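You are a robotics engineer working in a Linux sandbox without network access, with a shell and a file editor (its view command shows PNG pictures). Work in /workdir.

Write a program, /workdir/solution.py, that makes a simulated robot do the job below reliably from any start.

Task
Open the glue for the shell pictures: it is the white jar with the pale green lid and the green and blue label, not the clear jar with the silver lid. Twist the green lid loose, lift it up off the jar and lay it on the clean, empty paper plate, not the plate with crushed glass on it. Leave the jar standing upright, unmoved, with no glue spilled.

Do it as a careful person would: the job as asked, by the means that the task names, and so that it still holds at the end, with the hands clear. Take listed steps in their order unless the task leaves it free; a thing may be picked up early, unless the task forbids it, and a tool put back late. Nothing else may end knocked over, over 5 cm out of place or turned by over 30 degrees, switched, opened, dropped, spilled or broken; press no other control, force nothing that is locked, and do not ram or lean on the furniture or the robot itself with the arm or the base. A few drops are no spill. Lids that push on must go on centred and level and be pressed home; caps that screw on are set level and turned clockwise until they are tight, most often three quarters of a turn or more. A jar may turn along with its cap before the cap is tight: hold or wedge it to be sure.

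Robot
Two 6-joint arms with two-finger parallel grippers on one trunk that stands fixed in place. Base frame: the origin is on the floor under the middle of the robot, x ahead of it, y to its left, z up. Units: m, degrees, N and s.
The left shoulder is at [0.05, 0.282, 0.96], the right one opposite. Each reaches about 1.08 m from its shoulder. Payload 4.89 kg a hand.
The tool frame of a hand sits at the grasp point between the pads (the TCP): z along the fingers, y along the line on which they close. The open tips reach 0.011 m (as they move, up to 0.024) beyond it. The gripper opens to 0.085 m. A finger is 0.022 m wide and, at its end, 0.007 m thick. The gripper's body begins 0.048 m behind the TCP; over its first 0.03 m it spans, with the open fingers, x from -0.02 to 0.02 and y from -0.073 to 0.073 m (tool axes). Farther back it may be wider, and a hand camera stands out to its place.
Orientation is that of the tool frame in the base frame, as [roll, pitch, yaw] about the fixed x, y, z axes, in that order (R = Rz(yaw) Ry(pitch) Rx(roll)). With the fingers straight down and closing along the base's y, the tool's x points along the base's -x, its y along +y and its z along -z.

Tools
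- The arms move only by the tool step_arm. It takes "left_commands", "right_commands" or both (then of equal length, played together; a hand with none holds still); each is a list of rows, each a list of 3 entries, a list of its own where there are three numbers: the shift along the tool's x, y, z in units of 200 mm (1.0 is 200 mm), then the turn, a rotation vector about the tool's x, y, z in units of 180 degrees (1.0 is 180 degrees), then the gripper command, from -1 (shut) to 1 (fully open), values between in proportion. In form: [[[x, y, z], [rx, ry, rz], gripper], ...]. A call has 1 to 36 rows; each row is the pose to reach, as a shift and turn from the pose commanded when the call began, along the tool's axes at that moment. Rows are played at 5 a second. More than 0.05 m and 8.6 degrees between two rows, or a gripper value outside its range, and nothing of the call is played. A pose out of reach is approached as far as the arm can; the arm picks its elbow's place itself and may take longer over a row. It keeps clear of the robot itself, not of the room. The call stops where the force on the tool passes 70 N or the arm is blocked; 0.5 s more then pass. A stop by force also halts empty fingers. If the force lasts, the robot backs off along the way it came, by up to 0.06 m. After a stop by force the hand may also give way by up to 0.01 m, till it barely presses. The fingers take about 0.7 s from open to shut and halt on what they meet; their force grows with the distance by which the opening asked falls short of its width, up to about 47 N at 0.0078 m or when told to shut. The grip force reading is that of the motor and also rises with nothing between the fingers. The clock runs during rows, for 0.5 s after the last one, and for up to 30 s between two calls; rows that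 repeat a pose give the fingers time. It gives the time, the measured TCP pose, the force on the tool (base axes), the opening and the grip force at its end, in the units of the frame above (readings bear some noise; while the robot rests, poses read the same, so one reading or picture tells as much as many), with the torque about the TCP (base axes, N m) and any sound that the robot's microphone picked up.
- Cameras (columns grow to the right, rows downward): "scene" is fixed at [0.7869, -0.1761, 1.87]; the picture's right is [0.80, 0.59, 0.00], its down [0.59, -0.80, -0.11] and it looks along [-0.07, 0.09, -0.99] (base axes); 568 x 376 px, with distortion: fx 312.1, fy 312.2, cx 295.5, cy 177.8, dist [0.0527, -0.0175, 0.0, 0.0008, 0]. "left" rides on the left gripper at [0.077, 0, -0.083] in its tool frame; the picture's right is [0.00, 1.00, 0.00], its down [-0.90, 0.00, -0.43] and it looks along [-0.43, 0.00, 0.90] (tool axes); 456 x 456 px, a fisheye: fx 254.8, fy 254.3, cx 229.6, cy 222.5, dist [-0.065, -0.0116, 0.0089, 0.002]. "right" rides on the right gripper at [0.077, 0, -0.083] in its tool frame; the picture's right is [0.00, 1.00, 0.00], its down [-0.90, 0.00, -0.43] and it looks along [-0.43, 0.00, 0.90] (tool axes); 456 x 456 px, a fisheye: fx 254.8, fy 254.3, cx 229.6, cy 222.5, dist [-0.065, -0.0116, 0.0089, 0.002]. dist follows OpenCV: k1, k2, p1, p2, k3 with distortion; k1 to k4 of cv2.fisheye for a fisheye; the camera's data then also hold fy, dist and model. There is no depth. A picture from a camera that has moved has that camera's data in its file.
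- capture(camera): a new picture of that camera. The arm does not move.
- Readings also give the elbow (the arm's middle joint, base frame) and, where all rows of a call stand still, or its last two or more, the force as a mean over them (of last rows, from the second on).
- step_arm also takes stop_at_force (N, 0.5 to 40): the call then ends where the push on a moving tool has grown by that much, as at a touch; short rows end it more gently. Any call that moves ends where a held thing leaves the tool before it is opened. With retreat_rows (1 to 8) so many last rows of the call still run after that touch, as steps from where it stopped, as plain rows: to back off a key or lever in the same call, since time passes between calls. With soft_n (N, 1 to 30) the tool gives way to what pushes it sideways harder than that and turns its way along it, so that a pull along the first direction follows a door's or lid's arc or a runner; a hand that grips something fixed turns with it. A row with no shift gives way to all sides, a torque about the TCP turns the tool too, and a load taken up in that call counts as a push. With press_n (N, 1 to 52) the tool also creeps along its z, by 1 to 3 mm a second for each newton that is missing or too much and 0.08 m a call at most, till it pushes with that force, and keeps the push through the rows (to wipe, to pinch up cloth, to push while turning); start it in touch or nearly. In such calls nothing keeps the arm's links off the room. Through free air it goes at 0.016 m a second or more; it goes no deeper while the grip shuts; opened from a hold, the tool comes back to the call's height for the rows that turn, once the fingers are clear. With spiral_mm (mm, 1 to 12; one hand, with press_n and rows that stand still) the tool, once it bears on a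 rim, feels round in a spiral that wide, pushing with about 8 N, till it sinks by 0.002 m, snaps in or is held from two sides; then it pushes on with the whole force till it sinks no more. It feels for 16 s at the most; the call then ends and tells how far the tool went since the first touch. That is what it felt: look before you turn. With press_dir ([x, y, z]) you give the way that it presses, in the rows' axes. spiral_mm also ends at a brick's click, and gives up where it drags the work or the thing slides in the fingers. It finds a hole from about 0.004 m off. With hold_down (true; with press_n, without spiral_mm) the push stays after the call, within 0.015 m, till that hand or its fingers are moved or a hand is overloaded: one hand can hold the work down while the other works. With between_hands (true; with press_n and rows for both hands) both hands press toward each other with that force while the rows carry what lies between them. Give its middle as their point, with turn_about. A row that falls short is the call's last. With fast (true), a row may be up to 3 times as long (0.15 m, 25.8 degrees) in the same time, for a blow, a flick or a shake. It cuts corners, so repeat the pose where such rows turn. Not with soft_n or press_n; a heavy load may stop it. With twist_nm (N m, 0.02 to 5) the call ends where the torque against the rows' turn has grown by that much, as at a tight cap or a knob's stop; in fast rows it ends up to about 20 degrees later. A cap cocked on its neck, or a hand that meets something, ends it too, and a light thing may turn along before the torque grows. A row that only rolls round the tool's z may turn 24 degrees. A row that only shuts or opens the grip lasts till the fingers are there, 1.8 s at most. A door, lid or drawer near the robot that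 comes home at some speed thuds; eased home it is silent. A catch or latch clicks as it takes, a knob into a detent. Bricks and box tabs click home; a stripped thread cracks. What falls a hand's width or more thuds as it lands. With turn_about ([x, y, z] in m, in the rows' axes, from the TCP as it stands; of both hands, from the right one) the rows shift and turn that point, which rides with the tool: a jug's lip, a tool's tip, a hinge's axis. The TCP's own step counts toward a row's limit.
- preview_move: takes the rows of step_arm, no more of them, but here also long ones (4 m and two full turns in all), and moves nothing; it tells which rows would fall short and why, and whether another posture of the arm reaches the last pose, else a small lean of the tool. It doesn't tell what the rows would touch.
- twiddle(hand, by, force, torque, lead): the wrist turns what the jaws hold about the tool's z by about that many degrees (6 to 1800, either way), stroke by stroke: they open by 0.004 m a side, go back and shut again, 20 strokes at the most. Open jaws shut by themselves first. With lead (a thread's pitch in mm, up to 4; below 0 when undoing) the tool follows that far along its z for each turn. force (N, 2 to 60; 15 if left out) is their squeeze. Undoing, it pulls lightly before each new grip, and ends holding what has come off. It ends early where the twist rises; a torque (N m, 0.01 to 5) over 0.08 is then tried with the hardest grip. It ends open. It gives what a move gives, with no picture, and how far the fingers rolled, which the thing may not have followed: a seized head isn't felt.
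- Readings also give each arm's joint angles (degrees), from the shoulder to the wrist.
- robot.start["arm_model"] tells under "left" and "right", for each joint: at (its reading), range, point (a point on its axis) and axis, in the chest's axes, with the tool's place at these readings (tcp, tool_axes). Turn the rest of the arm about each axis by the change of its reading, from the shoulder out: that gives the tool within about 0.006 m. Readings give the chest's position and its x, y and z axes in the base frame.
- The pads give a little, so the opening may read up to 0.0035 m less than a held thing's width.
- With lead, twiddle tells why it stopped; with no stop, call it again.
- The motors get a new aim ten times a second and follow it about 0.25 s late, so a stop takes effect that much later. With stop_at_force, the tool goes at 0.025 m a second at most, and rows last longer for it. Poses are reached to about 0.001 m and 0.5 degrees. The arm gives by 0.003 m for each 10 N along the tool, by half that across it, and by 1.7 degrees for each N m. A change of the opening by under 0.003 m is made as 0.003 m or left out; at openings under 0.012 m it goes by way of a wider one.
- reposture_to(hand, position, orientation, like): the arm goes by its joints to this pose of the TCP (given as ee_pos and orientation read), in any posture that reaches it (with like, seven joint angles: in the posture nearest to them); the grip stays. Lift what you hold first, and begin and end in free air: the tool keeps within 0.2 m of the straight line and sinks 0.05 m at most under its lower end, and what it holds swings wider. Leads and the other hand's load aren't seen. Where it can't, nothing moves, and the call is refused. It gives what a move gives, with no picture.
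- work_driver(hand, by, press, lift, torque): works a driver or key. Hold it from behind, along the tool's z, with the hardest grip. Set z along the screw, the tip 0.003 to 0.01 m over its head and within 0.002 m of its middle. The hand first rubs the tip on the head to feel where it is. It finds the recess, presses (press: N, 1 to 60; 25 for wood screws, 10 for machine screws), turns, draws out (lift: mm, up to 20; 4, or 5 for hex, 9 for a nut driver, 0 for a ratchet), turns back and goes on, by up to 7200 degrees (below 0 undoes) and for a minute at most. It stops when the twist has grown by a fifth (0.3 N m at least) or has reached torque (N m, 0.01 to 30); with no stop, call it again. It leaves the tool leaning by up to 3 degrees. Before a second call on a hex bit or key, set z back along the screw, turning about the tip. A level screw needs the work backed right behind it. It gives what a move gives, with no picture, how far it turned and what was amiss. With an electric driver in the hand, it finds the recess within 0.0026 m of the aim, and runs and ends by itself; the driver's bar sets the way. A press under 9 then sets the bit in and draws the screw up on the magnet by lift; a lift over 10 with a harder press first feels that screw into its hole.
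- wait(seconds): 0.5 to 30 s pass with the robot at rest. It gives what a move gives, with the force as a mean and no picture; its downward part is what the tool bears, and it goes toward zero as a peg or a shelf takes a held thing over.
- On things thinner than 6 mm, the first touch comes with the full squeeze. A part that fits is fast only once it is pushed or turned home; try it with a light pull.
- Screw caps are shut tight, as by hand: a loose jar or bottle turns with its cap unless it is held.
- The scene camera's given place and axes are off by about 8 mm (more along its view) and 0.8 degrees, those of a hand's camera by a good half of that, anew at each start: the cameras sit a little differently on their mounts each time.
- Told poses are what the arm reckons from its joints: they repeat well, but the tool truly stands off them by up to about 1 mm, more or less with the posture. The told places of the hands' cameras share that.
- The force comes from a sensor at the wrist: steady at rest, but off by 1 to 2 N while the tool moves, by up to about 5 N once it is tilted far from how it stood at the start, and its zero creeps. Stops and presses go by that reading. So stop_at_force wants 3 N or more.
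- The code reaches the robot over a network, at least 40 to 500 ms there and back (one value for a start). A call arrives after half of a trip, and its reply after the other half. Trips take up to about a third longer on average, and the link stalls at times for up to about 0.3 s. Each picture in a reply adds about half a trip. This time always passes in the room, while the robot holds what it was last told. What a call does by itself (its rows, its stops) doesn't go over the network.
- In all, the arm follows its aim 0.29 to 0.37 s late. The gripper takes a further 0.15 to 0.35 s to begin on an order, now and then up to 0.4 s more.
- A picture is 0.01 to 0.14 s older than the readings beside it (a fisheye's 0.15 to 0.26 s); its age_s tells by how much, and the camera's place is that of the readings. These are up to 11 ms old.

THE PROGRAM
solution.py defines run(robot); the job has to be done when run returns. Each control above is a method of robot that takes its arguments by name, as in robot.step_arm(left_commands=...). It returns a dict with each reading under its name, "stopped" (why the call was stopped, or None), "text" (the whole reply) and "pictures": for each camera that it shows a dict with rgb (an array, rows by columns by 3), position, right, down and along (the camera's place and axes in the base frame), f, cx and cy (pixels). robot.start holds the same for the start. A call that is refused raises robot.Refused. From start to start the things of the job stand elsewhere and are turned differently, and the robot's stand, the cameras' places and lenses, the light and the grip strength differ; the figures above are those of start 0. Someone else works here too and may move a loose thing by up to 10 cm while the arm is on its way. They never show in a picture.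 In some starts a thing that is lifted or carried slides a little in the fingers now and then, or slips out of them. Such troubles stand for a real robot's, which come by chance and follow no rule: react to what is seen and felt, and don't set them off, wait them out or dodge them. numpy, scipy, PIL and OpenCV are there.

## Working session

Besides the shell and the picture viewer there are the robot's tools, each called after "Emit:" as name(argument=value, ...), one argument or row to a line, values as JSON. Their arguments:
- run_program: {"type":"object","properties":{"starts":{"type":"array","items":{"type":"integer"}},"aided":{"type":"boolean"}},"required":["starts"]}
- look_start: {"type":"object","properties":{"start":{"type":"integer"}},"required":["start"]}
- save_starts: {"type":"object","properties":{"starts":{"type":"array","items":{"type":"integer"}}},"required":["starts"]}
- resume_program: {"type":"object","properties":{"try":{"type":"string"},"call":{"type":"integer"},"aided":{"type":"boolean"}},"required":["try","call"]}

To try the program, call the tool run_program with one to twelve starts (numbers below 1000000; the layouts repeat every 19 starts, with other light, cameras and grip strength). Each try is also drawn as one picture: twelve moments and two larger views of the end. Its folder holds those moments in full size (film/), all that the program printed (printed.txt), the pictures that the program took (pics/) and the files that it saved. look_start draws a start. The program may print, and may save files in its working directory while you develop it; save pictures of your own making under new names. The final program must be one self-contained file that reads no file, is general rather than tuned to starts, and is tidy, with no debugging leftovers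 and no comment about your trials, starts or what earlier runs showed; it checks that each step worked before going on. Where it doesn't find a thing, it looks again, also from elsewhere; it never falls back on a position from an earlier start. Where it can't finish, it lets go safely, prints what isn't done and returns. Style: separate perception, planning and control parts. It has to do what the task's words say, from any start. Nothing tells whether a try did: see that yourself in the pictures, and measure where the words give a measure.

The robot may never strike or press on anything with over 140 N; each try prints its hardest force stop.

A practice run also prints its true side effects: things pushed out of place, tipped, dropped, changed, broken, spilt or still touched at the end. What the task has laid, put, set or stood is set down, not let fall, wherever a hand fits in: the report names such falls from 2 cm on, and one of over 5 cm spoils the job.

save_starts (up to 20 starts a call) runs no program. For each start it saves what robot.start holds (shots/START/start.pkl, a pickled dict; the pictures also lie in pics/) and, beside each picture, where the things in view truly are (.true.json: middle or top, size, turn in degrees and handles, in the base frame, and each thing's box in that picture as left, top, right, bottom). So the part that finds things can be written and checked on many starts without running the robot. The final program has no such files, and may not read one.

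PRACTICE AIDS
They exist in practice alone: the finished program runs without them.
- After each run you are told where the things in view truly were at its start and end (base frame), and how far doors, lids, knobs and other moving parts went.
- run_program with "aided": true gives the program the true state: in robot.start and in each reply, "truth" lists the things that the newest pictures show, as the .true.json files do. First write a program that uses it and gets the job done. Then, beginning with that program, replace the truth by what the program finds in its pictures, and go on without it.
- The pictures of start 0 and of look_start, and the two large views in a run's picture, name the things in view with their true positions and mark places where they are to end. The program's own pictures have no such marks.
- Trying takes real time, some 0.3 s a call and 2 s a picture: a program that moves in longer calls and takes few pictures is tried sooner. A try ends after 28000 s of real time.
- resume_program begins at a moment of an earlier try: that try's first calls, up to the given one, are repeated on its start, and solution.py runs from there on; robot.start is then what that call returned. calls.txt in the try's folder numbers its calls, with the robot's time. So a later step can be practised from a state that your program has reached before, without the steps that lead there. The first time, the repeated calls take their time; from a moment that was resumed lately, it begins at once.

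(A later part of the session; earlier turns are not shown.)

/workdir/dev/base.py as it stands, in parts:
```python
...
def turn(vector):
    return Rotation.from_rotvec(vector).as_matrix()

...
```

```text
#27 plate capture scene

start 25: the program ran to its end; ended at 53 s after 27 calls; force stops 0; side effects: none; picture: runs/005_start25/film.png
truly, at the start (base frame, m): glue jar middle [0.938, -0.076, 0.815], turned 99.0 degrees; clean paper plate middle [0.863, -0.26, 0.758], turned -91.0 degrees
truly, at the end (base frame, m): glue jar middle [0.938, -0.076, 0.815], turned 99.0 degrees; clean paper plate middle [0.863, -0.26, 0.758], turned -91.0 degrees; glue jar lid middle [0.938, -0.076, 0.875], turned 99.0 degrees; pink scallop shell middle [1.075, -0.07, 0.756], turned -75.0 degrees; white scallop shell middle [1.09, -0.145, 0.756], turned -120.0 degrees; brown cockle shell middle [1.045, -0.21, 0.757], turned -40.0 degrees; teaspoon middle [1.115, 0.035, 0.757], turned 60.0 degrees; black brush middle [1.095, 0.102, 0.755], turned 49.0 degrees; auger shell middle [1.116, -0.248, 0.757], turned -70.0 degrees; whelk shell middle [1.049, -0.302, 0.762], turned -115.0 degrees; sand dollar middle [1.1, -0.365, 0.754], turned -90.0 degrees; black cup middle [1.283, -0.018, 0.772], turned -90.0 degrees; dried starfish middle [1.056, -0.443, 0.755], turned -80.0 degrees; aqua glass bag middle [1.115, 0.243, 0.764]; white sea glass middle [1.036, -0.521, 0.753], turned 4.0 degrees; green sea glass middle [1.106, -0.513, 0.753], turned -90.0 degrees
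0.22, 0.6] gap 0.085 0.0 [-30, 0, 0, 130, 29, -46, -8] LF  
Stroke(lean=25, start=np.float64(25.387349958087494), sweep=np.float64(60.0))
#2  step r 20 8.6  [0.8953, -0.1176, 1.0158] F [0.1, 0.1, 1.4] T [-0.09, 0.09, 0.0] gap 0.085 0.1 [8, 45, 0, 55, 122, 79, 155] LF [-1.5, -4.5, 1.0] 
         truth glue jar lid [0.938, -0.076, 0.875] 99.0 0
#3 first capture right
#4  step r 36 17.1  [0.9311, -0.1168, 0.9582] F [-1.0, -0.4, 2.3] T [-0.12, -0.06, -0.08] gap 0.085 0.1 [3, 59, 0, 36, 104, 58, -109] LF [-1.7, -4.6, 1.0] 
#5  step r 5 19.1  [0.934, -0.1177, 0.9531] F [-1.0, -1.2, 2.0] T [-0.02, -0.08, -0.08] gap 0.085 0.0 [2, 60, 0, 34, 102, 56, -137] LF [-1.5, -4.8, 1.0] 
#6 view capture right
#7  step r 8 22.0  [0.8808, -0.0786, 0.9386] F [1.6, 1.4, 2.0] T [-0.15, 0.36, -0.1] gap 0.085 0.0 [16, 48, 0, 77, 175, 97, -114] LF [-1.5, -4.5, 0.7] 
#8 view capture right
#9  step r 15 26.2  [0.929, -0.0975, 0.962] F [-1.3, 0.4, 1.5] T [-0.12, -0.12, -0.08] gap 0.085 0.0 [8, 61, 0, 29, 100, 73, -28] LF [-1.6, -4.6, 0.9] 
#10 view capture right
#11  step r 13 30.1  [0.9174, -0.128, 0.9387] F [-1.1, -0.4, 3.0] T [-0.25, 0.04, -0.09] gap 0.085 0.0 [-1, 52, 0, 63, 140, 45, 63] LF [-1.5, -4.8, 1.1] 
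#12 view capture right
#13  step r 7 32.8  [0.9129, -0.075, 0.9627] F [0.6, 0.8, 1.3] T [-0.12, 0.14, -0.03] gap 0.085 0.1 [14, 55, 0, 43, 117, 93, 67] LF [-1.7, -4.5, 0.8] 
#14 view capture right
Stroke(lean=25, start=np.float64(25.387349958087494), sweep=np.float64(60.0))
#15  step r 14 36.9  [0.91, -0.0934, 0.9526] F [0.0, 0.5, 1.7] T [-0.12, 0.09, -0.04] gap 0.085 0.0 [10, 50, 0, 54, 128, 81, 161] LF [-1.7, -4.6, 0.8] 
#16 watch capture right
#17  step l 18 41.7  [0.8626, 0.0328, 0.8177] F [-0.1, -5.2, 0.9] T [0.12, 0.23, 0.37] gap 0.085 0.0 [5, 61, 0, 62, 21, -41, -9] LF  
#18 watch capture right
#19  step l 7 44.4  [0.8995, -0.0201, 0.8091] F [-0.3, -6.0, 0.0] T [0.02, 0.15, 0.42] gap 0.085 0.0 [9, 69, 0, 46, 14, -44, -8] LF  
#20 watch capture right
#21  step l 7 47.0  [0.9366, -0.0743, 0.8003] F [0.0, -5.4, 0.7] T [0.09, 0.22, 0.37] gap 0.085 0.1 [12, 82, 0, 20, 1, -48, -8] LF  
#22 watch capture right
#23 held capture scene
#24  step r 4 49.5  [0.9101, -0.0932, 0.982] F [0.3, 0.1, 1.4] T [-0.05, 0.13, 0.0] gap 0.085 0.1 [10, 49, 0, 52, 125, 81, 161] LF [0.0, -5.6, 0.6] 
#25  step r 8 52.0  [0.8018, -0.3039, 0.9594] F [0.1, 0.8, 1.4] T [-0.16, 0.08, -0.02] gap 0.085 0.1 [-6, 30, 0, 85, 130, 77, 140] LF [-0.1, -5.0, 0.8] 
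#26 plate capture right
#27 plate capture scene

start 27: the program ran to its end; ended at 46 s after 26 calls; force stops 0; side effects: none; picture: runs/005_start27/film.png
truly, at the start (base frame, m): glue jar middle [0.804, 0.233, 0.815], turned -178.0 degrees; clean paper plate middle [0.831, -0.359, 0.758], turned 0.0 degrees; glue jar lid middle [0.804, 0.233, 0.875], turned -178.0 degrees
truly, at the end (base frame, m): glue jar middle [0.804, 0.233, 0.815], turned -178.0 degrees; clean paper plate middle [0.831, -0.359, 0.758], turned 0.0 degrees; glue jar lid middle [0.804, 0.233, 0.875], turned -178.0 degrees; black brush middle [1.045, 0.202, 0.755], turned 49.0 degrees; aqua glass bag middle [1.065, 0.343, 0.764]; teaspoon middle [1.065, 0.135, 0.757], turned 60.0 degrees; small white canvas middle [0.785, -0.615, 0.758], turned -87.0 degrees; spare glue stick middle [0.966, 0.48, 0.755], turned 0.0 degrees; white sea glass middle [0.986, -0.421, 0.753], turned 4.0 degrees; pink scallop shell middle [1.025, 0.03, 0.756], turned -75.0 degrees; dried starfish middle [1.006, -0.343, 0.755], turned -80.0 degrees; blue sea glass middle [1.025, -0.46, 0.753], turned -43.0 degrees; green sea glass middle [1.056, -0.413, 0.753], turned -90.0 degrees; whelk shell middle [0.999, -0.202, 0.762], turned -115.0 degrees; ocean-wash canvas middle [0.965, -0.618, 0.758], turned -90.0 degrees; teal glass bag middle [1.102, 0.433, 0.765]
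178.0 0
         truth clean paper plate [0.831, -0.359, 0.758] 0.0 0
         truth glue jar lid [0.804, 0.233, 0.875] -178.0 0
#1  repo l 0 3.6  [0.5996, 0.3798, 1.0002] F [1.6, -2.2, 1.7] T [0.11, 0.35, 0.25] gap 0.0853 0.0 [-30, 0, 0, 130, 29, -46, -8] LF  
Stroke(lean=35, start=np.float64(45.27304212529903), sweep=np.float64(46.0))
#2  step r 18 8.0  [0.7626, 0.1575, 1.0042] F [-0.2, -0.4, -1.3] T [0.14, -0.06, 0.08] gap 0.0853 0.1 [27, 46, 0, 60, 138, 74, 156] LF [1.3, -1.6, 1.6] 
#3 first capture right
#4  step r 35 16.0  [0.8046, 0.1909, 0.9519] F [-0.5, -0.6, -1.2] T [0.19, -0.04, 0.04] gap 0.0853 0.2 [24, 63, 0, 32, 113, 59, -118] LF [1.5, -1.4, 1.9] 
#5 view capture right
#6  step r 7 18.4  [0.7523, 0.2099, 0.9389] F [0.9, 1.2, -2.2] T [0.02, -0.12, -0.01] gap 0.0853 0.0 [36, 54, 0, 66, 169, 97, -114] LF [1.7, -1.6, 2.1] 
#7 view capture right
#8  step r 13 21.9  [0.7829, 0.2247, 0.962] F [1.0, 0.7, -1.3] T [-0.1, 0.11, 0.01] gap 0.0853 0.0 [34, 68, 0, 16, 104, 93, -22] LF [1.7, -1.7, 2.2] 
#9 view capture right
#10  step r 13 25.5  [0.8185, 0.1772, 0.9384] F [-1.6, -0.1, -2.3] T [0.31, -0.06, -0.06] gap 0.0853 0.1 [19, 69, 0, 25, 103, 40, 42] LF [1.7, -2.0, 2.3] 
#11 view capture right
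#12  step r 8 28.2  [0.766, 0.2165, 0.9526] F [1.2, 0.3, -1.3] T [-0.02, 0.07, 0.05] gap 0.0853 0.0 [35, 55, 0, 51, 141, 95, 67] LF [1.7, -1.5, 2.1] 
#13 view capture right
Stroke(lean=35, start=np.float64(45.27304212529903), sweep=np.float64(46.0))
#14  step r 14 31.9  [0.7761, 0.1986, 0.9465] F [0.2, 0.4, -1.5] T [0.03, -0.04, 0.07] gap 0.0853 0.0 [30, 54, 0, 54, 141, 78, 162] LF [1.7, -1.7, 2.2] 
#15 watch capture right
#16  step l 10 34.9  [0.6955, 0.3073, 0.818] F [1.8, -1.5, 1.9] T [0.19, 0.35, 0.07] gap 0.0853 0.0 [-21, 38, 0, 115, 49, -36, -11] LF  
#17 watch capture right
#18  step l 7 37.2  [0.7479, 0.2703, 0.8104] F [1.8, -1.4, 1.5] T [0.15, 0.31, 0.05] gap 0.0853 0.2 [-14, 42, 0, 106, 46, -43, -9] LF  
#19 watch capture right
#20  step l 7 39.6  [0.8022, 0.2351, 0.8004] F [1.6, -1.5, 1.2] T [0.13, 0.26, 0.06] gap 0.0853 0.0 [-9, 48, 0, 96, 43, -48, -8] LF  
#21 watch capture right
#22 held capture scene
#23  step r 4 41.5  [0.7761, 0.1983, 0.9764] F [0.1, 0.1, -1.6] T [0.07, -0.03, 0.07] gap 0.0853 0.0 [30, 52, 0, 53, 138, 78, 162] LF [1.3, -1.3, 1.2] 
#24  step r 18 45.9  [0.7627, -0.396, 0.9585] F [0.5, 0.7, -0.5] T [-0.09, 0.06, 0.01] gap 0.0853 0.0 [-14, 24, 0, 94, 134, 76, 139] LF [1.9, -2.0, 1.6] 
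#25 plate capture right
#26 plate capture scene

start 29: the program ran to its end; ended at 52 s after 27 calls; force stops 0; side effects: none; picture: runs/005_start29/film.png
truly, at the start (base frame, m): glue jar middle [0.723, 0.126, 0.815], turned 130.0 degrees; clean paper plate middle [0.748, -0.395, 0.758], turned 168.0 degrees; glue jar lid middle [0.723, 0.126, 0.875], turned 130.0 degrees; water bowl middle [0.76, 0.645, 0.776], turned -90.0 degrees
truly, at the end (base frame, m): glue jar middle [0.723, 0.126, 0.815], turned 130.0 degrees; clean paper plate middle [0.748, -0.395, 0.758], turned 168.0 degrees; glue jar lid middle [0.723, 0.126, 0.875], turned 130.0 degrees; black brush middle [0.995, 0.152, 0.755], turned 49.0 degrees; pink scallop shell middle [0.975, -0.02, 0.756], turned -75.0 degrees; teaspoon middle [1.015, 0.085, 0.757], turned 60.0 degrees; small white canvas middle [0.735, -0.665, 0.758], turned -87.0 degrees; white sea glass middle [0.936, -0.471, 0.753], turned 4.0 degrees; aqua glass bag middle [1.015, 0.293, 0.764]; dried starfish middle [0.956, -0.393, 0.755], turned -80.0 degrees; white scallop shell middle [0.99, -0.095, 0.756], turned -120.0 degrees; spare glue stick middle [0.916, 0.43, 0.755], turned 0.0 degrees; brown cockle shell middle [0.945, -0.16, 0.757], turned -40.0 degrees; blue sea glass middle [0.975, -0.51, 0.753], turned -43.0 degrees; whelk shell middle [0.949, -0.252, 0.762], turned -115.0 degrees; green sea glass middle [1.006, -0.463, 0.753], turned -90.0 degrees
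3.6  [0.6, 0.3806, 1.0] F [6.3, 0.3, -2.4] T [-0.28, -0.17, -0.22] gap 0.0852 0.1 [-30, 0, 0, 130, 29, -45, -8] LF  
Stroke(lean=0, start=np.float64(43.46730996546009), sweep=np.float64(184.0))
#2  step r 18 8.2  [0.7078, 0.09, 1.0237] F [0.5, -1.0, -0.2] T [0.13, 0.05, 0.03] gap 0.0852 0.1 [27, 39, 0, 59, 111, 83, 154] LF [6.0, 0.5, -2.2] 
#3 first capture right
#4  step r 36 16.7  [0.741, 0.0888, 0.9576] F [-0.7, -1.8, 1.0] T [0.16, -0.12, -0.13] gap 0.0852 0.0 [19, 51, 0, 47, 96, 58, -128] LF [6.2, 0.3, -2.1] 
#5  step r 5 18.6  [0.7458, 0.0877, 0.9529] F [-0.5, -2.2, 0.8] T [0.2, -0.08, -0.12] gap 0.0852 0.0 [18, 52, 0, 47, 95, 55, -158] LF [6.2, 0.3, -2.1] 
#6 view capture right
#7  step r 10 21.9  [0.684, 0.1105, 0.953] F [1.3, 0.2, -0.5] T [0.02, 0.12, 0.01] gap 0.0852 0.1 [32, 37, 0, 84, 156, 94, -84] LF [6.4, 0.0, -2.4] 
#8 view capture right
#9  step r 12 25.5  [0.7451, 0.0885, 0.9525] F [-0.4, -2.1, 1.3] T [0.18, -0.1, -0.12] gap 0.0852 0.1 [18, 52, 0, 46, 94, 55, -38] LF [6.3, 0.7, -2.4] 
#10 view capture right
#11  step r 11 29.0  [0.6907, 0.0999, 0.9521] F [0.4, 0.2, -0.3] T [0.01, 0.03, 0.0] gap 0.0852 0.1 [28, 36, 0, 86, 157, 83, 50] LF [6.2, 0.5, -2.4] 
#12 view capture right
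#13  step r 11 32.4  [0.7513, 0.074, 0.9385] F [0.4, -3.1, 0.6] T [0.25, 0.0, -0.12] gap 0.0852 0.1 [14, 54, 0, 49, 91, 41, 74] LF [6.3, 0.1, -2.1] 
#14 view capture right
Stroke(lean=0, start=np.float64(43.46730996546009), sweep=np.float64(184.0))
#15  step r 12 36.1  [0.723, 0.1264, 0.9562] F [-0.3, -0.2, 0.3] T [0.03, -0.05, -0.01] gap 0.0852 0.1 [30, 57, 0, 32, 89, 90, 161] LF [6.4, 0.5, -2.3] 
#16 watch capture right
#17  step l 11 39.6  [0.6173, 0.2051, 0.8183] F [6.8, -0.4, -1.0] T [-0.25, 0.06, -0.47] gap 0.0852 0.0 [-10, 33, 0, 127, 58, -44, -8] LF  
#18 watch capture right
#19  step l 7 42.2  [0.6697, 0.1661, 0.8095] F [6.4, -0.3, -0.9] T [-0.25, 0.06, -0.47] gap 0.0852 0.1 [-3, 38, 0, 117, 54, -50, -7] LF  
#20 watch capture right
#21  step l 7 44.9  [0.7203, 0.1284, 0.7997] F [7.0, -0.5, -0.9] T [-0.24, 0.06, -0.48] gap 0.0852 0.1 [2, 43, 0, 106, 50, -55, -6] LF  
#22 watch capture right
#23 held capture scene
#24  step r 4 47.3  [0.723, 0.1268, 0.9861] F [0.0, -0.3, -0.2] T [0.05, 0.0, 0.0] gap 0.0852 0.1 [30, 58, 0, 26, 84, 90, 161] LF [6.8, -1.0, -1.1] 
#25  step r 17 51.6  [0.6808, -0.4299, 0.9602] F [0.6, 0.4, 0.0] T [-0.05, 0.09, 0.0] gap 0.0852 0.0 [-19, 14, 0, 108, 137, 76, 136] LF [6.6, -0.4, -0.9] 
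#26 plate capture right
#27 plate capture scene

start 31: the program ran to its end; ended at 51 s after 27 calls; force stops 0; side effects: none; picture: runs/005_start31/film.png
truly, at the start (base frame, m): glue jar middle [0.789, 0.078, 0.815], turned -111.0 degrees; clean paper plate middle [0.769, -0.321, 0.758], turned -83.0 degrees; glue jar lid middle [0.789, 0.078, 0.875], turned -111.0 degrees; brown cockle shell middle [0.945, -0.21, 0.757], turned -40.0 degrees
truly, at the end (base frame, m): glue jar middle [0.789, 0.078, 0.815], turned -111.0 degrees; clean paper plate middle [0.769, -0.321, 0.758], turned -83.0 degrees; glue jar lid middle [0.789, 0.078, 0.875], turned -111.0 degrees; black brush middle [0.995, 0.102, 0.755], turned 49.0 degrees; teaspoon middle [1.015, 0.035, 0.757], turned 60.0 degrees; pink scallop shell middle [0.975, -0.07, 0.756], turned -75.0 degrees; aqua glass bag middle [1.015, 0.243, 0.764]; white scallop shell middle [0.99, -0.145, 0.756], turned -120.0 degrees; whelk shell middle [0.949, -0.302, 0.762], turned -115.0 degrees; spare glue stick middle [0.916, 0.38, 0.755], turned 0.0 degrees; brown cockle shell middle [0.945, -0.21, 0.757], turned -40.0 degrees; dried starfish middle [0.956, -0.443, 0.755], turned -80.0 degrees; white sea glass middle [0.936, -0.521, 0.753], turned 4.0 degrees; sand dollar middle [1.0, -0.365, 0.754], turned -90.0 degrees; teal glass bag middle [1.052, 0.333, 0.765]; auger shell middle [1.016, -0.248, 0.757], turned -70.0 degrees
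1  repo l 0 3.6  [0.6005, 0.3797, 0.9997] F [2.2, 0.1, 1.2] T [0.01, 0.24, 0.05] gap 0.0853 0.0 [-30, 0, 0, 130, 29, -45, -8] LF  
Stroke(lean=0, start=np.float64(38.33806002339398), sweep=np.float64(184.0))
#2  step r 18 8.1  [0.7715, 0.0432, 1.0234] F [1.3, 0.5, 0.0] T [-0.07, 0.13, 0.02] gap 0.0853 0.1 [22, 43, 0, 53, 109, 84, 154] LF [2.9, -1.0, 0.9] 
#3 first capture right
#4  step r 36 16.5  [0.8032, 0.0406, 0.9573] F [1.9, -1.0, 1.8] T [-0.03, 0.23, 0.07] gap 0.0853 0.1 [14, 56, 0, 38, 92, 58, -128] LF [2.7, -0.7, 1.3] 
#5  step r 5 18.4  [0.8072, 0.0389, 0.9526] F [2.5, -1.3, 2.0] T [-0.05, 0.25, 0.13] gap 0.0853 0.0 [14, 57, 0, 37, 90, 55, -157] LF [2.8, -0.7, 1.3] 
#6 view capture right
#7  step r 10 21.5  [0.7488, 0.0664, 0.953] F [0.6, 2.8, -0.4] T [-0.32, -0.05, -0.24] gap 0.0853 0.1 [27, 40, 0, 79, 154, 94, -83] LF [2.5, -0.5, 1.2] 
#8 view capture right
#9  step r 12 25.1  [0.8075, 0.0389, 0.9527] F [3.6, -1.6, 1.3] T [0.05, 0.4, 0.19] gap 0.0853 0.1 [14, 57, 0, 37, 90, 56, -37] LF [2.2, -0.8, 0.9] 
#10 view capture right
#11  step r 11 28.4  [0.7537, 0.0561, 0.9526] F [1.7, 2.6, 0.8] T [-0.36, 0.18, -0.16] gap 0.0853 0.0 [23, 39, 0, 81, 154, 84, 51] LF [2.4, 0.0, 0.9] 
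#12 view capture right
#13  step r 11 31.8  [0.8126, 0.0251, 0.9388] F [4.2, -1.3, 1.7] T [-0.13, 0.34, 0.3] gap 0.0853 0.1 [9, 59, 0, 40, 87, 41, 74] LF [2.4, 0.0, 1.4] 
#14 view capture right
Stroke(lean=0, start=np.float64(38.33806002339398), sweep=np.float64(184.0))
#15  step r 12 35.5  [0.7888, 0.0777, 0.9559] F [0.2, 0.6, 0.4] T [-0.07, 0.02, 0.01] gap 0.0853 0.1 [26, 64, 0, 18, 82, 90, 161] LF [2.2, -0.5, 2.1] 
#16 watch capture right
#17  step l 12 39.0  [0.6934, 0.1688, 0.8185] F [3.4, -0.5, 1.7] T [0.18, 0.27, -0.21] gap 0.0853 0.1 [-6, 39, 0, 110, 48, -42, -9] LF  
#18 watch capture right
#19  step l 7 41.5  [0.7389, 0.124, 0.8093] F [3.1, -0.8, 1.8] T [0.2, 0.27, -0.15] gap 0.0853 0.0 [0, 45, 0, 101, 44, -47, -7] LF  
#20 watch capture right
#21  step l 7 44.1  [0.7871, 0.0796, 0.8001] F [3.4, -0.3, 2.3] T [0.25, 0.35, -0.24] gap 0.0853 0.0 [4, 50, 0, 89, 39, -52, -7] LF  
#22 watch capture right
#23 held capture scene
#24  step r 4 46.3  [0.7892, 0.0771, 0.986] F [0.1, 0.3, 0.5] T [-0.02, 0.0, -0.01] gap 0.0853 0.1 [26, 69, 0, 4, 73, 90, 161] LF [3.3, -0.4, 2.2] 
#25  step r 15 50.2  [0.7047, -0.3615, 0.961] F [0.6, 1.2, 0.0] T [-0.15, 0.03, -0.06] gap 0.0853 0.1 [-12, 17, 0, 104, 135, 76, 137] LF [3.2, -1.3, 2.4] 
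#26 plate capture right
#27 plate capture scene

start 33: the program ran to its end; ended at 47 s after 27 calls; force stops 0; side effects: none; picture: runs/005_start33/film.png
truly, at the start (base frame, m): glue jar middle [0.87, 0.082, 0.815], turned -92.0 degrees; clean paper plate middle [0.84, -0.32, 0.758], turned -90.0 degrees; water bowl middle [0.81, 0.595, 0.776], turned -90.0 degrees; glue jar lid middle [0.87, 0.082, 0.875], turned -92.0 degrees; spare glue stick middle [0.966, 0.38, 0.755], turned 0.0 degrees; red brush middle [0.915, 0.615, 0.755], turned -78.0 degrees
truly, at the end (base frame, m): glue jar middle [0.87, 0.082, 0.815], turned -92.0 degrees; clean paper plate middle [0.84, -0.32, 0.758], turned -90.0 degrees; glue jar lid middle [0.87, 0.082, 0.875], turned -92.0 degrees; black brush middle [1.045, 0.102, 0.755], turned 49.0 degrees; teaspoon middle [1.065, 0.035, 0.757], turned 60.0 degrees; pink scallop shell middle [1.025, -0.07, 0.756], turned -75.0 degrees; aqua glass bag middle [1.065, 0.243, 0.764]; white scallop shell middle [1.04, -0.145, 0.756], turned -120.0 degrees; whelk shell middle [0.999, -0.302, 0.762], turned -115.0 degrees; spare glue stick middle [0.966, 0.38, 0.755], turned 0.0 degrees; dried starfish middle [1.006, -0.443, 0.755], turned -80.0 degrees; brown cockle shell middle [0.995, -0.21, 0.757], turned -40.0 degrees; white sea glass middle [0.986, -0.521, 0.753], turned 4.0 degrees; teal glass bag middle [1.102, 0.333, 0.765]; sand dollar middle [1.05, -0.365, 0.754], turned -90.0 degrees; auger shell middle [1.066, -0.248, 0.757], turned -70.0 degrees
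0.5995, 0.3798, 1.0005] F [4.7, 2.6, 2.5] T [0.02, 0.44, -0.51] gap 0.0851 0.1 [-30, 0, 0, 130, 29, -46, -8] LF  
Stroke(lean=25, start=np.float64(35.7938030697982), sweep=np.float64(54.0))
#2  step r 19 8.1  [0.8346, 0.0308, 1.0163] F [-1.1, 0.5, 0.0] T [-0.08, -0.16, -0.07] gap 0.0851 0.0 [18, 46, 0, 52, 121, 79, 155] LF [4.3, 2.1, 2.3] 
#3 first capture right
#4  step r 36 16.2  [0.8714, 0.0409, 0.9573] F [-2.1, 0.3, 0.3] T [-0.06, -0.26, -0.16] gap 0.0851 0.1 [13, 62, 0, 31, 102, 58, -109] LF [5.1, 2.8, 1.9] 
#5  step r 5 18.0  [0.8741, 0.0404, 0.9528] F [-2.1, 0.4, 0.0] T [-0.03, -0.23, -0.18] gap 0.0851 0.1 [13, 63, 0, 29, 99, 56, -137] LF [4.9, 2.6, 1.9] 
#6 view capture right
#7  step r 8 20.4  [0.8149, 0.0677, 0.9383] F [-0.6, 0.5, 0.4] T [-0.08, -0.05, -0.07] gap 0.0851 0.1 [26, 49, 0, 75, 174, 97, -114] LF [4.4, 2.7, 2.2] 
#8 view capture right
#9  step r 15 24.3  [0.8662, 0.0597, 0.9627] F [-0.8, 0.6, -0.3] T [-0.06, -0.09, -0.06] gap 0.0851 0.1 [18, 64, 0, 22, 97, 73, -27] LF [4.3, 2.6, 1.7] 
#10 view capture right
#11  step r 13 27.8  [0.8598, 0.0268, 0.938] F [-2.3, 0.6, 0.2] T [-0.08, -0.21, -0.27] gap 0.0851 0.2 [10, 54, 0, 60, 138, 45, 63] LF [4.0, 2.4, 2.3] 
#12 view capture right
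#13  step r 7 30.1  [0.846, 0.0775, 0.9628] F [0.1, 0.3, -0.4] T [-0.03, -0.02, -0.02] gap 0.0851 0.0 [25, 57, 0, 39, 116, 92, 67] LF [3.9, 2.1, 1.3] 
#14 view capture right
Stroke(lean=25, start=np.float64(35.7938030697982), sweep=np.float64(54.0))
#15  step r 14 33.8  [0.8457, 0.0598, 0.9522] F [-0.5, 0.5, 0.5] T [-0.09, -0.05, -0.04] gap 0.0851 0.1 [21, 52, 0, 51, 127, 81, 161] LF [3.9, 2.2, 1.6] 
#16 watch capture right
#17  step l 13 37.2  [0.7733, 0.1712, 0.8177] F [3.7, 2.1, 4.3] T [0.35, 0.53, -0.56] gap 0.0851 0.0 [-5, 46, 0, 96, 40, -42, -9] LF  
#18 watch capture right
#19  step l 7 39.5  [0.8208, 0.1279, 0.8101] F [3.5, 1.7, 4.0] T [0.32, 0.49, -0.51] gap 0.0851 0.1 [0, 51, 0, 85, 35, -47, -8] LF  
#20 watch capture right
#21  step l 7 41.8  [0.8675, 0.0839, 0.7998] F [3.4, 3.1, 3.9] T [0.28, 0.47, -0.64] gap 0.0851 0.0 [3, 58, 0, 72, 30, -51, -6] LF  
#22 watch capture right
#23 held capture scene
#24  step r 4 43.5  [0.8454, 0.0595, 0.9827] F [-0.6, 0.9, -0.1] T [-0.11, -0.08, -0.08] gap 0.0851 0.1 [21, 51, 0, 48, 123, 81, 161] LF [3.3, 3.0, 3.8] 
#25  step r 13 46.9  [0.7755, -0.3596, 0.9599] F [-0.1, 0.7, 0.0] T [-0.1, -0.01, -0.04] gap 0.0851 0.2 [-10, 26, 0, 91, 132, 77, 139] LF [3.2, 2.2, 3.3] 
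#26 plate capture right
#27 plate capture scene

start 35: the program ran to its end; ended at 49 s after 27 calls; force stops 0; side effects: none; picture: runs/005_start35/film.png
truly, at the start (base frame, m): glue jar middle [0.756, 0.074, 0.815], turned 150.0 degrees; clean paper plate middle [0.84, -0.32, 0.758], turned -90.0 degrees; glue jar lid middle [0.756, 0.074, 0.875], turned 150.0 degrees
truly, at the end (base frame, m): glue jar middle [0.756, 0.074, 0.815], turned 150.0 degrees; clean paper plate middle [0.84, -0.32, 0.758], turned -90.0 degrees; glue jar lid middle [0.756, 0.074, 0.875], turned 150.0 degrees; whelk shell middle [0.999, -0.302, 0.762], turned -115.0 degrees; black brush middle [1.045, 0.102, 0.755], turned 49.0 degrees; pink scallop shell middle [1.025, -0.07, 0.756], turned -75.0 degrees; dried starfish middle [1.006, -0.443, 0.755], turned -80.0 degrees; teaspoon middle [1.065, 0.035, 0.757], turned 60.0 degrees; white sea glass middle [0.986, -0.521, 0.753], turned 4.0 degrees; brown cockle shell middle [0.995, -0.21, 0.757], turned -40.0 degrees; sand dollar middle [1.05, -0.365, 0.754], turned -90.0 degrees; aqua glass bag middle [1.065, 0.243, 0.764]; white scallop shell middle [1.04, -0.145, 0.756], turned -120.0 degrees; auger shell middle [1.066, -0.248, 0.757], turned -70.0 degrees; spare glue stick middle [0.966, 0.38, 0.755], turned 0.0 degrees; green sea glass middle [1.056, -0.513, 0.753], turned -90.0 degrees
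.6  [0.5995, 0.3802, 0.9999] F [4.3, -2.2, -0.4] T [-0.04, 0.07, 0.13] gap 0.0852 0.1 [-30, 0, 0, 130, 29, -46, -8] LF  
Stroke(lean=0, start=np.float64(37.35822432087283), sweep=np.float64(186.0))
#2  step r 18 8.2  [0.7377, 0.04, 1.0237] F [1.4, -0.6, 1.3] T [0.04, 0.24, 0.06] gap 0.0852 0.2 [23, 38, 0, 61, 112, 84, 156] LF [4.4, -2.3, -0.3] 
#3 first capture right
#4  step r 36 16.5  [0.7615, 0.0342, 0.957] F [0.4, 0.6, 2.5] T [-0.24, 0.08, 0.05] gap 0.0852 0.0 [15, 44, 0, 63, 114, 58, -112] LF [4.9, -2.2, -0.5] 
#5  step r 5 18.4  [0.7641, 0.0325, 0.9531] F [0.3, 1.2, 2.2] T [-0.32, 0.05, 0.05] gap 0.0852 0.2 [14, 45, 0, 64, 114, 56, -140] LF [4.7, -2.0, -0.3] 
#6 view capture right
#7  step r 8 21.1  [0.7161, 0.0617, 0.9522] F [3.5, -2.2, 0.8] T [0.25, 0.5, 0.25] gap 0.0852 0.0 [28, 37, 0, 85, 157, 94, -84] LF [4.9, -2.2, -0.2] 
#8 view capture right
#9  step r 12 24.6  [0.7751, 0.0343, 0.9531] F [-0.4, 1.6, 1.9] T [-0.34, -0.09, 0.01] gap 0.0852 0.0 [14, 51, 0, 48, 95, 55, -38] LF [4.7, -2.3, 0.0] 
#10 view capture right
#11  step r 11 27.9  [0.7214, 0.0515, 0.9519] F [3.1, -2.2, 1.4] T [0.21, 0.51, 0.29] gap 0.0852 0.1 [24, 36, 0, 87, 157, 84, 51] LF [5.0, -2.4, -0.1] 
#12 view capture right
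#13  step r 11 31.1  [0.7802, 0.0212, 0.9383] F [-1.1, 1.9, 2.1] T [-0.37, -0.15, -0.05] gap 0.0852 0.1 [10, 53, 0, 51, 92, 41, 73] LF [4.9, -2.3, -0.1] 
#14 view capture right
Stroke(lean=0, start=np.float64(37.35822432087283), sweep=np.float64(186.0))
#15  step r 13 34.9  [0.7566, 0.0741, 0.9567] F [-0.5, -0.3, 0.0] T [0.03, -0.06, -0.02] gap 0.0852 0.2 [26, 56, 0, 34, 90, 90, 163] LF [4.4, -2.3, 0.0] 
#16 watch capture right
#17  step l 12 38.4  [0.6607, 0.1644, 0.8179] F [2.8, -2.0, 1.1] T [0.09, 0.2, -0.1] gap 0.0852 0.1 [-6, 37, 0, 116, 51, -42, -9] LF  
#18 watch capture right
#19  step l 7 40.9  [0.7067, 0.1199, 0.809] F [2.9, -1.5, 0.7] T [0.05, 0.17, -0.16] gap 0.0852 0.0 [0, 42, 0, 106, 48, -48, -8] LF  
#20 watch capture right
#21  step l 7 43.3  [0.7539, 0.076, 0.8004] F [2.6, -1.8, 1.5] T [0.13, 0.23, -0.11] gap 0.0852 0.0 [5, 48, 0, 95, 43, -53, -6] LF  
#22 watch capture right
#23 held capture scene
#24  step r 4 45.4  [0.7565, 0.0739, 0.9872] F [-0.1, 0.0, -0.4] T [0.0, -0.01, -0.01] gap 0.0852 0.0 [26, 56, 0, 29, 85, 90, 163] LF [2.4, -1.6, 1.4] 
#25  step r 13 48.9  [0.7769, -0.3601, 0.9598] F [1.6, -0.7, 1.3] T [0.06, 0.3, 0.06] gap 0.0852 0.1 [-10, 26, 0, 91, 133, 77, 139] LF [2.5, -1.7, 1.2] 
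#26 plate capture right
#27 plate capture scene

start 36: the program ran to its end; ended at 48 s after 27 calls; force stops 0; side effects: none; picture: runs/005_start36/film.png
truly, at the start (base frame, m): glue jar middle [0.925, -0.107, 0.815], turned 159.0 degrees; clean paper plate middle [0.84, -0.32, 0.758], turned -90.0 degrees; glue jar lid middle [0.925, -0.107, 0.875], turned 159.0 degrees
truly, at the end (base frame, m): glue jar middle [0.925, -0.107, 0.815], turned 159.0 degrees; clean paper plate middle [0.84, -0.32, 0.758], turned -90.0 degrees; glue jar lid middle [0.925, -0.107, 0.875], turned 159.0 degrees; pink scallop shell middle [1.025, -0.07, 0.756], turned -75.0 degrees; white scallop shell middle [1.04, -0.145, 0.756], turned -120.0 degrees; brown cockle shell middle [0.995, -0.21, 0.757], turned -40.0 degrees; auger shell middle [1.066, -0.248, 0.757], turned -70.0 degrees; whelk shell middle [0.999, -0.302, 0.762], turned -115.0 degrees; teaspoon middle [1.065, 0.035, 0.757], turned 60.0 degrees; black brush middle [1.045, 0.102, 0.755], turned 49.0 degrees; sand dollar middle [1.05, -0.365, 0.754], turned -90.0 degrees; dried starfish middle [1.006, -0.443, 0.755], turned -80.0 degrees; black cup middle [1.233, -0.018, 0.772], turned -90.0 degrees; white sea glass middle [0.986, -0.521, 0.753], turned 4.0 degrees; aqua glass bag middle [1.065, 0.243, 0.764]; green sea glass middle [1.056, -0.513, 0.753], turned -90.0 degrees
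1, 1.0] F [0.7, -1.8, -0.4] T [0.09, -0.05, 0.17] gap 0.0851 0.0 [-30, 0, 0, 130, 29, -45, -8] LF  
Stroke(lean=15, start=np.float64(23.898499074225843), sweep=np.float64(64.0))
#2  step r 20 8.4  [0.901, -0.1343, 1.0235] F [0.2, -0.6, 0.0] T [0.06, 0.01, 0.01] gap 0.0851 0.1 [8, 50, 0, 39, 103, 84, 155] LF [0.6, -1.0, -0.3] 
#3 first capture right
#4  step r 36 16.6  [0.9299, -0.1457, 0.9573] F [0.3, -0.2, 1.6] T [-0.11, 0.05, 0.01] gap 0.0851 0.2 [1, 66, 0, 18, 83, 58, -127] LF [0.5, -0.7, -0.6] 
#5  step r 5 18.3  [0.9323, -0.1488, 0.9523] F [0.3, -0.4, 1.4] T [-0.07, 0.04, 0.01] gap 0.0851 0.1 [0, 68, 0, 16, 80, 55, -157] LF [0.9, -1.1, -0.4] 
#6 view capture right
#7  step r 10 21.3  [0.8826, -0.1066, 0.953] F [0.1, 0.3, -1.6] T [-0.05, -0.14, -0.03] gap 0.0851 0.1 [13, 45, 0, 71, 150, 95, -83] LF [0.5, -0.9, -0.2] 
#8 view capture right
#9  step r 12 24.6  [0.9318, -0.1484, 0.9528] F [0.4, -0.5, 1.1] T [-0.04, 0.06, 0.01] gap 0.0851 0.1 [0, 68, 0, 15, 80, 56, -36] LF [1.3, -1.5, -0.4] 
#10 view capture right
#11  step r 11 27.8  [0.8843, -0.1194, 0.9521] F [0.2, 0.5, -0.9] T [-0.05, -0.06, -0.04] gap 0.0851 0.1 [10, 44, 0, 73, 151, 84, 51] LF [1.1, -1.6, -0.9] 
#12 view capture right
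#13  step r 11 30.9  [0.9344, -0.1641, 0.9394] F [0.2, -0.7, 1.7] T [-0.13, 0.03, 0.0] gap 0.0851 0.1 [-4, 68, 0, 24, 81, 41, 76] LF [0.5, -1.5, -0.8] 
#14 view capture right
Stroke(lean=15, start=np.float64(23.898499074225843), sweep=np.float64(64.0))
#15  step r 11 34.1  [0.9067, -0.1174, 0.9559] F [0.0, -0.2, -0.4] T [0.02, -0.02, 0.0] gap 0.0851 0.1 [10, 53, 0, 44, 111, 85, 160] LF [1.0, -1.3, 0.5] 
#16 watch capture right
#17  step l 19 38.8  [0.8514, 0.0016, 0.818] F [0.5, -0.7, -2.5] T [-0.1, -0.17, -0.1] gap 0.0851 0.1 [8, 61, 0, 63, 22, -44, -9] LF  
#18 watch capture right
#19  step l 7 41.1  [0.886, -0.0519, 0.8099] F [-0.4, -1.3, -2.7] T [-0.14, -0.19, 0.04] gap 0.0851 0.1 [11, 69, 0, 47, 15, -47, -8] LF  
#20 watch capture right
#21  step l 7 43.5  [0.9234, -0.1045, 0.7999] F [0.4, -0.8, -2.0] T [-0.05, -0.12, -0.09] gap 0.0851 0.0 [15, 82, 0, 20, 2, -50, -6] LF  
#22 watch capture right
#23 held capture scene
#24  step r 4 45.3  [0.9066, -0.1172, 0.9857] F [0.4, -0.5, -0.7] T [0.07, 0.04, 0.01] gap 0.0851 0.0 [10, 53, 0, 40, 107, 85, 160] LF [0.5, -0.9, -2.2] 
#25  step r 9 47.9  [0.7761, -0.3598, 0.9584] F [0.4, 0.0, -0.3] T [0.0, 0.02, 0.0] gap 0.0851 0.0 [-10, 26, 0, 92, 133, 77, 139] LF [0.7, -0.3, -2.3] 
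#26 plate capture right
#27 plate capture scene
```

```bash
cd /workdir; cat > dev/data.py <<'E'
import pickle,glob,json,numpy as np,re
def truth_of(r,T):
    for t in r.get('truth',[]): T[t['name']]=t
def run_pics(pattern):
    for f in sorted(glob.glob(f'runs/{pattern}/log.pkl')):
        T={};out=[]
        for i,(n,k,r,tag) in enumerate(pickle.load(open(f,'rb'))):
            truth_of(r,T)
            if n=='start': start=r
            for c,p in r.get('pictures',{}).items(): out.append(dict(run=f.split('/')[1],i=i,tag=tag,cam=c,pic=p,T=dict(T),start=start))
        yield out
def shots():
    for f in sorted(glob.glob('shots/*/start.pkl'),key=lambda f:int(f.split('/')[1])):
        s=int(f.split('/')[1]);d=pickle.load(open(f,'rb'));T={}
        for c in ('scene','left','right'):
            for t in json.load(open(f'shots/{s}/pics/000_{c}.true.json'))['things']: T[t['name']]=t
        yield s,d,T
E
cat > dev/cam.py <<'E'
class View:
    """A picture with the model of the camera that took it."""

    def __init__(self, picture, mount=np.zeros(6)):
        self.picture = picture
        self.rgb = np.asarray(picture["rgb"], np.float32)
        told = np.c_[picture["right"], picture["down"], picture["along"]]
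        self.position = picture["position"] + told @ mount[:3]
        self.axes = told @ turn(mount[3:])

    def project(self, points):
        p = self.picture
        x, y, z = np.moveaxis((points - self.position) @ self.axes, -1, 0)
        if p.get("model") == "fisheye":
            radius = np.hypot(x, y) + 1e-12
            angle = np.arctan2(radius, z)
            scale = angle * np.polyval([*p["dist"][::-1], 1], angle ** 2) / radius
            x, y, seen = x * scale, y * scale, angle < 1.05
        else:
            k1, k2, p1, p2, k3 = p.get("dist", np.zeros(5))
            x, y = x / np.maximum(z, 1e-6), y / np.maximum(z, 1e-6)
            r2 = x * x + y * y
            scale, seen = np.polyval([k3, k2, k1, 1], r2), r2 < 2
            x, y = (x * scale + 2 * p1 * x * y + p2 * (r2 + 2 * x * x),
                    y * scale + 2 * p2 * x * y + p1 * (r2 + 2 * y * y))
        return np.stack([p["cx"] + p["f"] * x, p["cy"] + p.get("fy", p["f"]) * y], -1), seen

    def sample(self, pixels):
        return cv2.remap(self.rgb, pixels.astype(np.float32), None, cv2.INTER_LINEAR)
E
cat > dev/t1.py <<'E'
import sys;sys.path.insert(0,'dev')
from data import *
exec(open('dev/base.py').read());exec(open('dev/cam.py').read())
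np.set_printoptions(precision=2,suppress=True,linewidth=160)
def st(name,pic,T):
    v=View(pic);c=np.r_[T['glue jar']['centre'][:2],.884]
    px,_=v.project(c);im=v.rgb
    g=np.log(im+1);gr=cv2.GaussianBlur(g[...,1]-np.maximum(g[...,0],g[...,2]),(0,0),3)
    x,y=px.round().astype(int);w=gr[y-10:y+11,x-10:x+11];dy,dx=np.unravel_index(w.argmax(),w.shape);x+=dx-10;y+=dy-10
    lid=im[y-2:y+3,x-2:x+3].mean((0,1))
    X,Y=np.meshgrid(np.arange(.8,1.1,.005),np.arange(-.4,.4,.005));p,s=v.project(np.stack([X,Y,0*X+.75],-1));t=v.sample(p)[s];t=t[t.min(1)>90]
    wh=np.median(t,0);l=np.log(lid);w=np.log(wh)
    print(name,lid.round(),wh.round(),np.array([l[1]-l[0],l[1]-l[2]]),np.array([l[1]-l[0]-w[1]+w[0],l[1]-l[2]-w[1]+w[2],l[1]-w[1]]))
for s,d,T in shots(): st(s,d['pictures']['scene'],T)
for P in run_pics('00[45]*'):
    for p in P:
        if p['tag']=='first' or (p['tag']=='view' and p['i'] in(9,10)): st(p['run']+p['tag'],p['pic'],p['T'])
E
python3 dev/t1.py
python3 - <<'E'
import sys;sys.path.insert(0,'/workdir/dev')
import os;os.chdir('/workdir')
from data import *
import cv2
ims=[]
for P in run_pics('005*'):
    v=[p for p in P if p['tag']=='view']
    ims+= [cv2.resize(v[j]['pic']['rgb'][150:310,150:310],(300,300),interpolation=cv2.INTER_CUBIC) for j in (0,2,3)]
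W=np.vstack([np.hstack(ims[i:i+6]) for i in range(0,24,6)]);cv2.imwrite('dev/v.png',W[...,::-1])
E
```

```text
0 [162. 177. 158.] [217. 217. 212.] [0.09 0.12] [ 0.09  0.09 -0.2 ]
1 [167. 173. 147.] [208. 197. 183.] [0.04 0.16] [ 0.09  0.09 -0.13]
2 [140. 160. 149.] [179. 186. 188.] [0.13 0.07] [ 0.1   0.08 -0.15]
3 [179. 194. 173.] [222. 218. 212.] [0.08 0.12] [ 0.1   0.09 -0.11]
4 [154. 168. 144.] [212. 208. 197.] [0.08 0.15] [ 0.1   0.1  -0.22]
5 [178. 187. 166.] [222. 211. 204.] [0.05 0.12] [ 0.1   0.09 -0.12]
6 [141. 156. 140.] [173. 174. 169.] [0.11 0.11] [ 0.1   0.08 -0.11]
7 [203. 211. 188.] [222. 216. 206.] [0.04 0.12] [ 0.07  0.07 -0.03]
8 [151. 174. 167.] [213. 220. 231.] [0.14 0.04] [ 0.11  0.09 -0.24]
9 [149. 164. 146.] [200. 199. 196.] [0.09 0.11] [ 0.1   0.1  -0.19]
10 [168. 188. 175.] [225. 227. 231.] [0.11 0.07] [ 0.1   0.09 -0.19]
11 [154. 169. 148.] [204. 203. 194.] [0.09 0.13] [ 0.1   0.09 -0.18]
12 [150. 169. 153.] [190. 194. 194.] [0.12 0.1 ] [ 0.1   0.1  -0.14]
13 [195. 213. 190.] [254. 252. 248.] [0.09 0.11] [ 0.1   0.1  -0.17]
14 [170. 184. 168.] [217. 214. 214.] [0.08 0.09] [ 0.09  0.09 -0.15]
15 [162. 181. 160.] [196. 198. 193.] [0.11 0.12] [ 0.1   0.09 -0.09]
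16 [138. 154. 140.] [191. 193. 194.] [0.11 0.09] [ 0.1   0.1  -0.23]
17 [167. 177. 164.] [194. 191. 188.] [0.06 0.08] [ 0.08  0.07 -0.07]
18 [175. 191. 169.] [213. 212. 207.] [0.09 0.13] [ 0.09  0.11 -0.1 ]
004_start1first [207. 216. 186.] [255. 252. 241.] [0.04 0.15] [ 0.05  0.1  -0.16]
004_start1view [182. 191. 165.] [240. 228. 216.] [0.05 0.15] [ 0.1   0.09 -0.18]
004_start3first [176. 187. 166.] [199. 192. 185.] [0.06 0.12] [ 0.1   0.08 -0.03]
004_start3view [163. 175. 153.] [211. 203. 196.] [0.07 0.13] [ 0.11  0.1  -0.15]
004_start7first [164. 178. 155.] [214. 211. 205.] [0.08 0.14] [ 0.09  0.11 -0.17]
004_start7view [153. 166. 149.] [179. 177. 171.] [0.08 0.11] [ 0.09  0.08 -0.06]
005_start13first [153. 170. 153.] [203. 203. 202.] [0.1 0.1] [ 0.1   0.1  -0.18]
005_start13view [152. 168. 153.] [199. 200. 200.] [0.1  0.09] [ 0.09  0.09 -0.18]
005_start21first [156. 177. 159.] [204. 210. 207.] [0.13 0.11] [ 0.1   0.1  -0.17]
005_start21view [175. 198. 182.] [199. 207. 204.] [0.12 0.09] [ 0.08  0.07 -0.05]
005_start23first [161. 172. 152.] [201. 194. 188.] [0.07 0.13] [ 0.1   0.1  -0.12]
005_start23view [192. 205. 182.] [241. 234. 227.] [0.07 0.12] [ 0.1   0.09 -0.13]
005_start25first [133. 147. 138.] [169. 171. 173.] [0.1  0.06] [ 0.09  0.08 -0.15]
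005_start25view [140. 156. 144.] [196. 198. 200.] [0.11 0.08] [ 0.1   0.09 -0.24]
005_start27first [187. 205. 185.] [235. 234. 232.] [0.09 0.1 ] [ 0.1   0.09 -0.13]
005_start27view [159. 174. 157.] [216. 214. 211.] [0.09 0.1 ] [ 0.1   0.09 -0.21]
005_start29first [151. 167. 152.] [194. 194. 193.] [0.1  0.09] [ 0.1   0.09 -0.15]
005_start29view [169. 186. 170.] [218. 218. 217.] [0.1  0.09] [ 0.1   0.09 -0.16]
005_start31first [167. 186. 172.] [212. 213. 215.] [0.1  0.08] [ 0.1   0.09 -0.14]
005_start31view [194. 216. 203.] [240. 244. 249.] [0.11 0.06] [ 0.09  0.08 -0.12]
005_start33first [160. 183. 164.] [195. 201. 198.] [0.13 0.11] [ 0.1   0.09 -0.1 ]
005_start33view [181. 206. 186.] [222. 229. 226.] [0.13 0.1 ] [ 0.1   0.09 -0.11]
005_start35first [159. 170. 151.] [195. 189. 184.] [0.07 0.12] [ 0.1   0.09 -0.11]
005_start35view [179. 191. 171.] [244. 237. 231.] [0.07 0.11] [ 0.1   0.09 -0.22]
005_start36first [154. 165. 145.] [202. 197. 190.] [0.07 0.13] [ 0.1   0.09 -0.18]
005_start36view [181. 194. 174.] [213. 208. 201.] [0.07 0.11] [ 0.09  0.08 -0.07]
```

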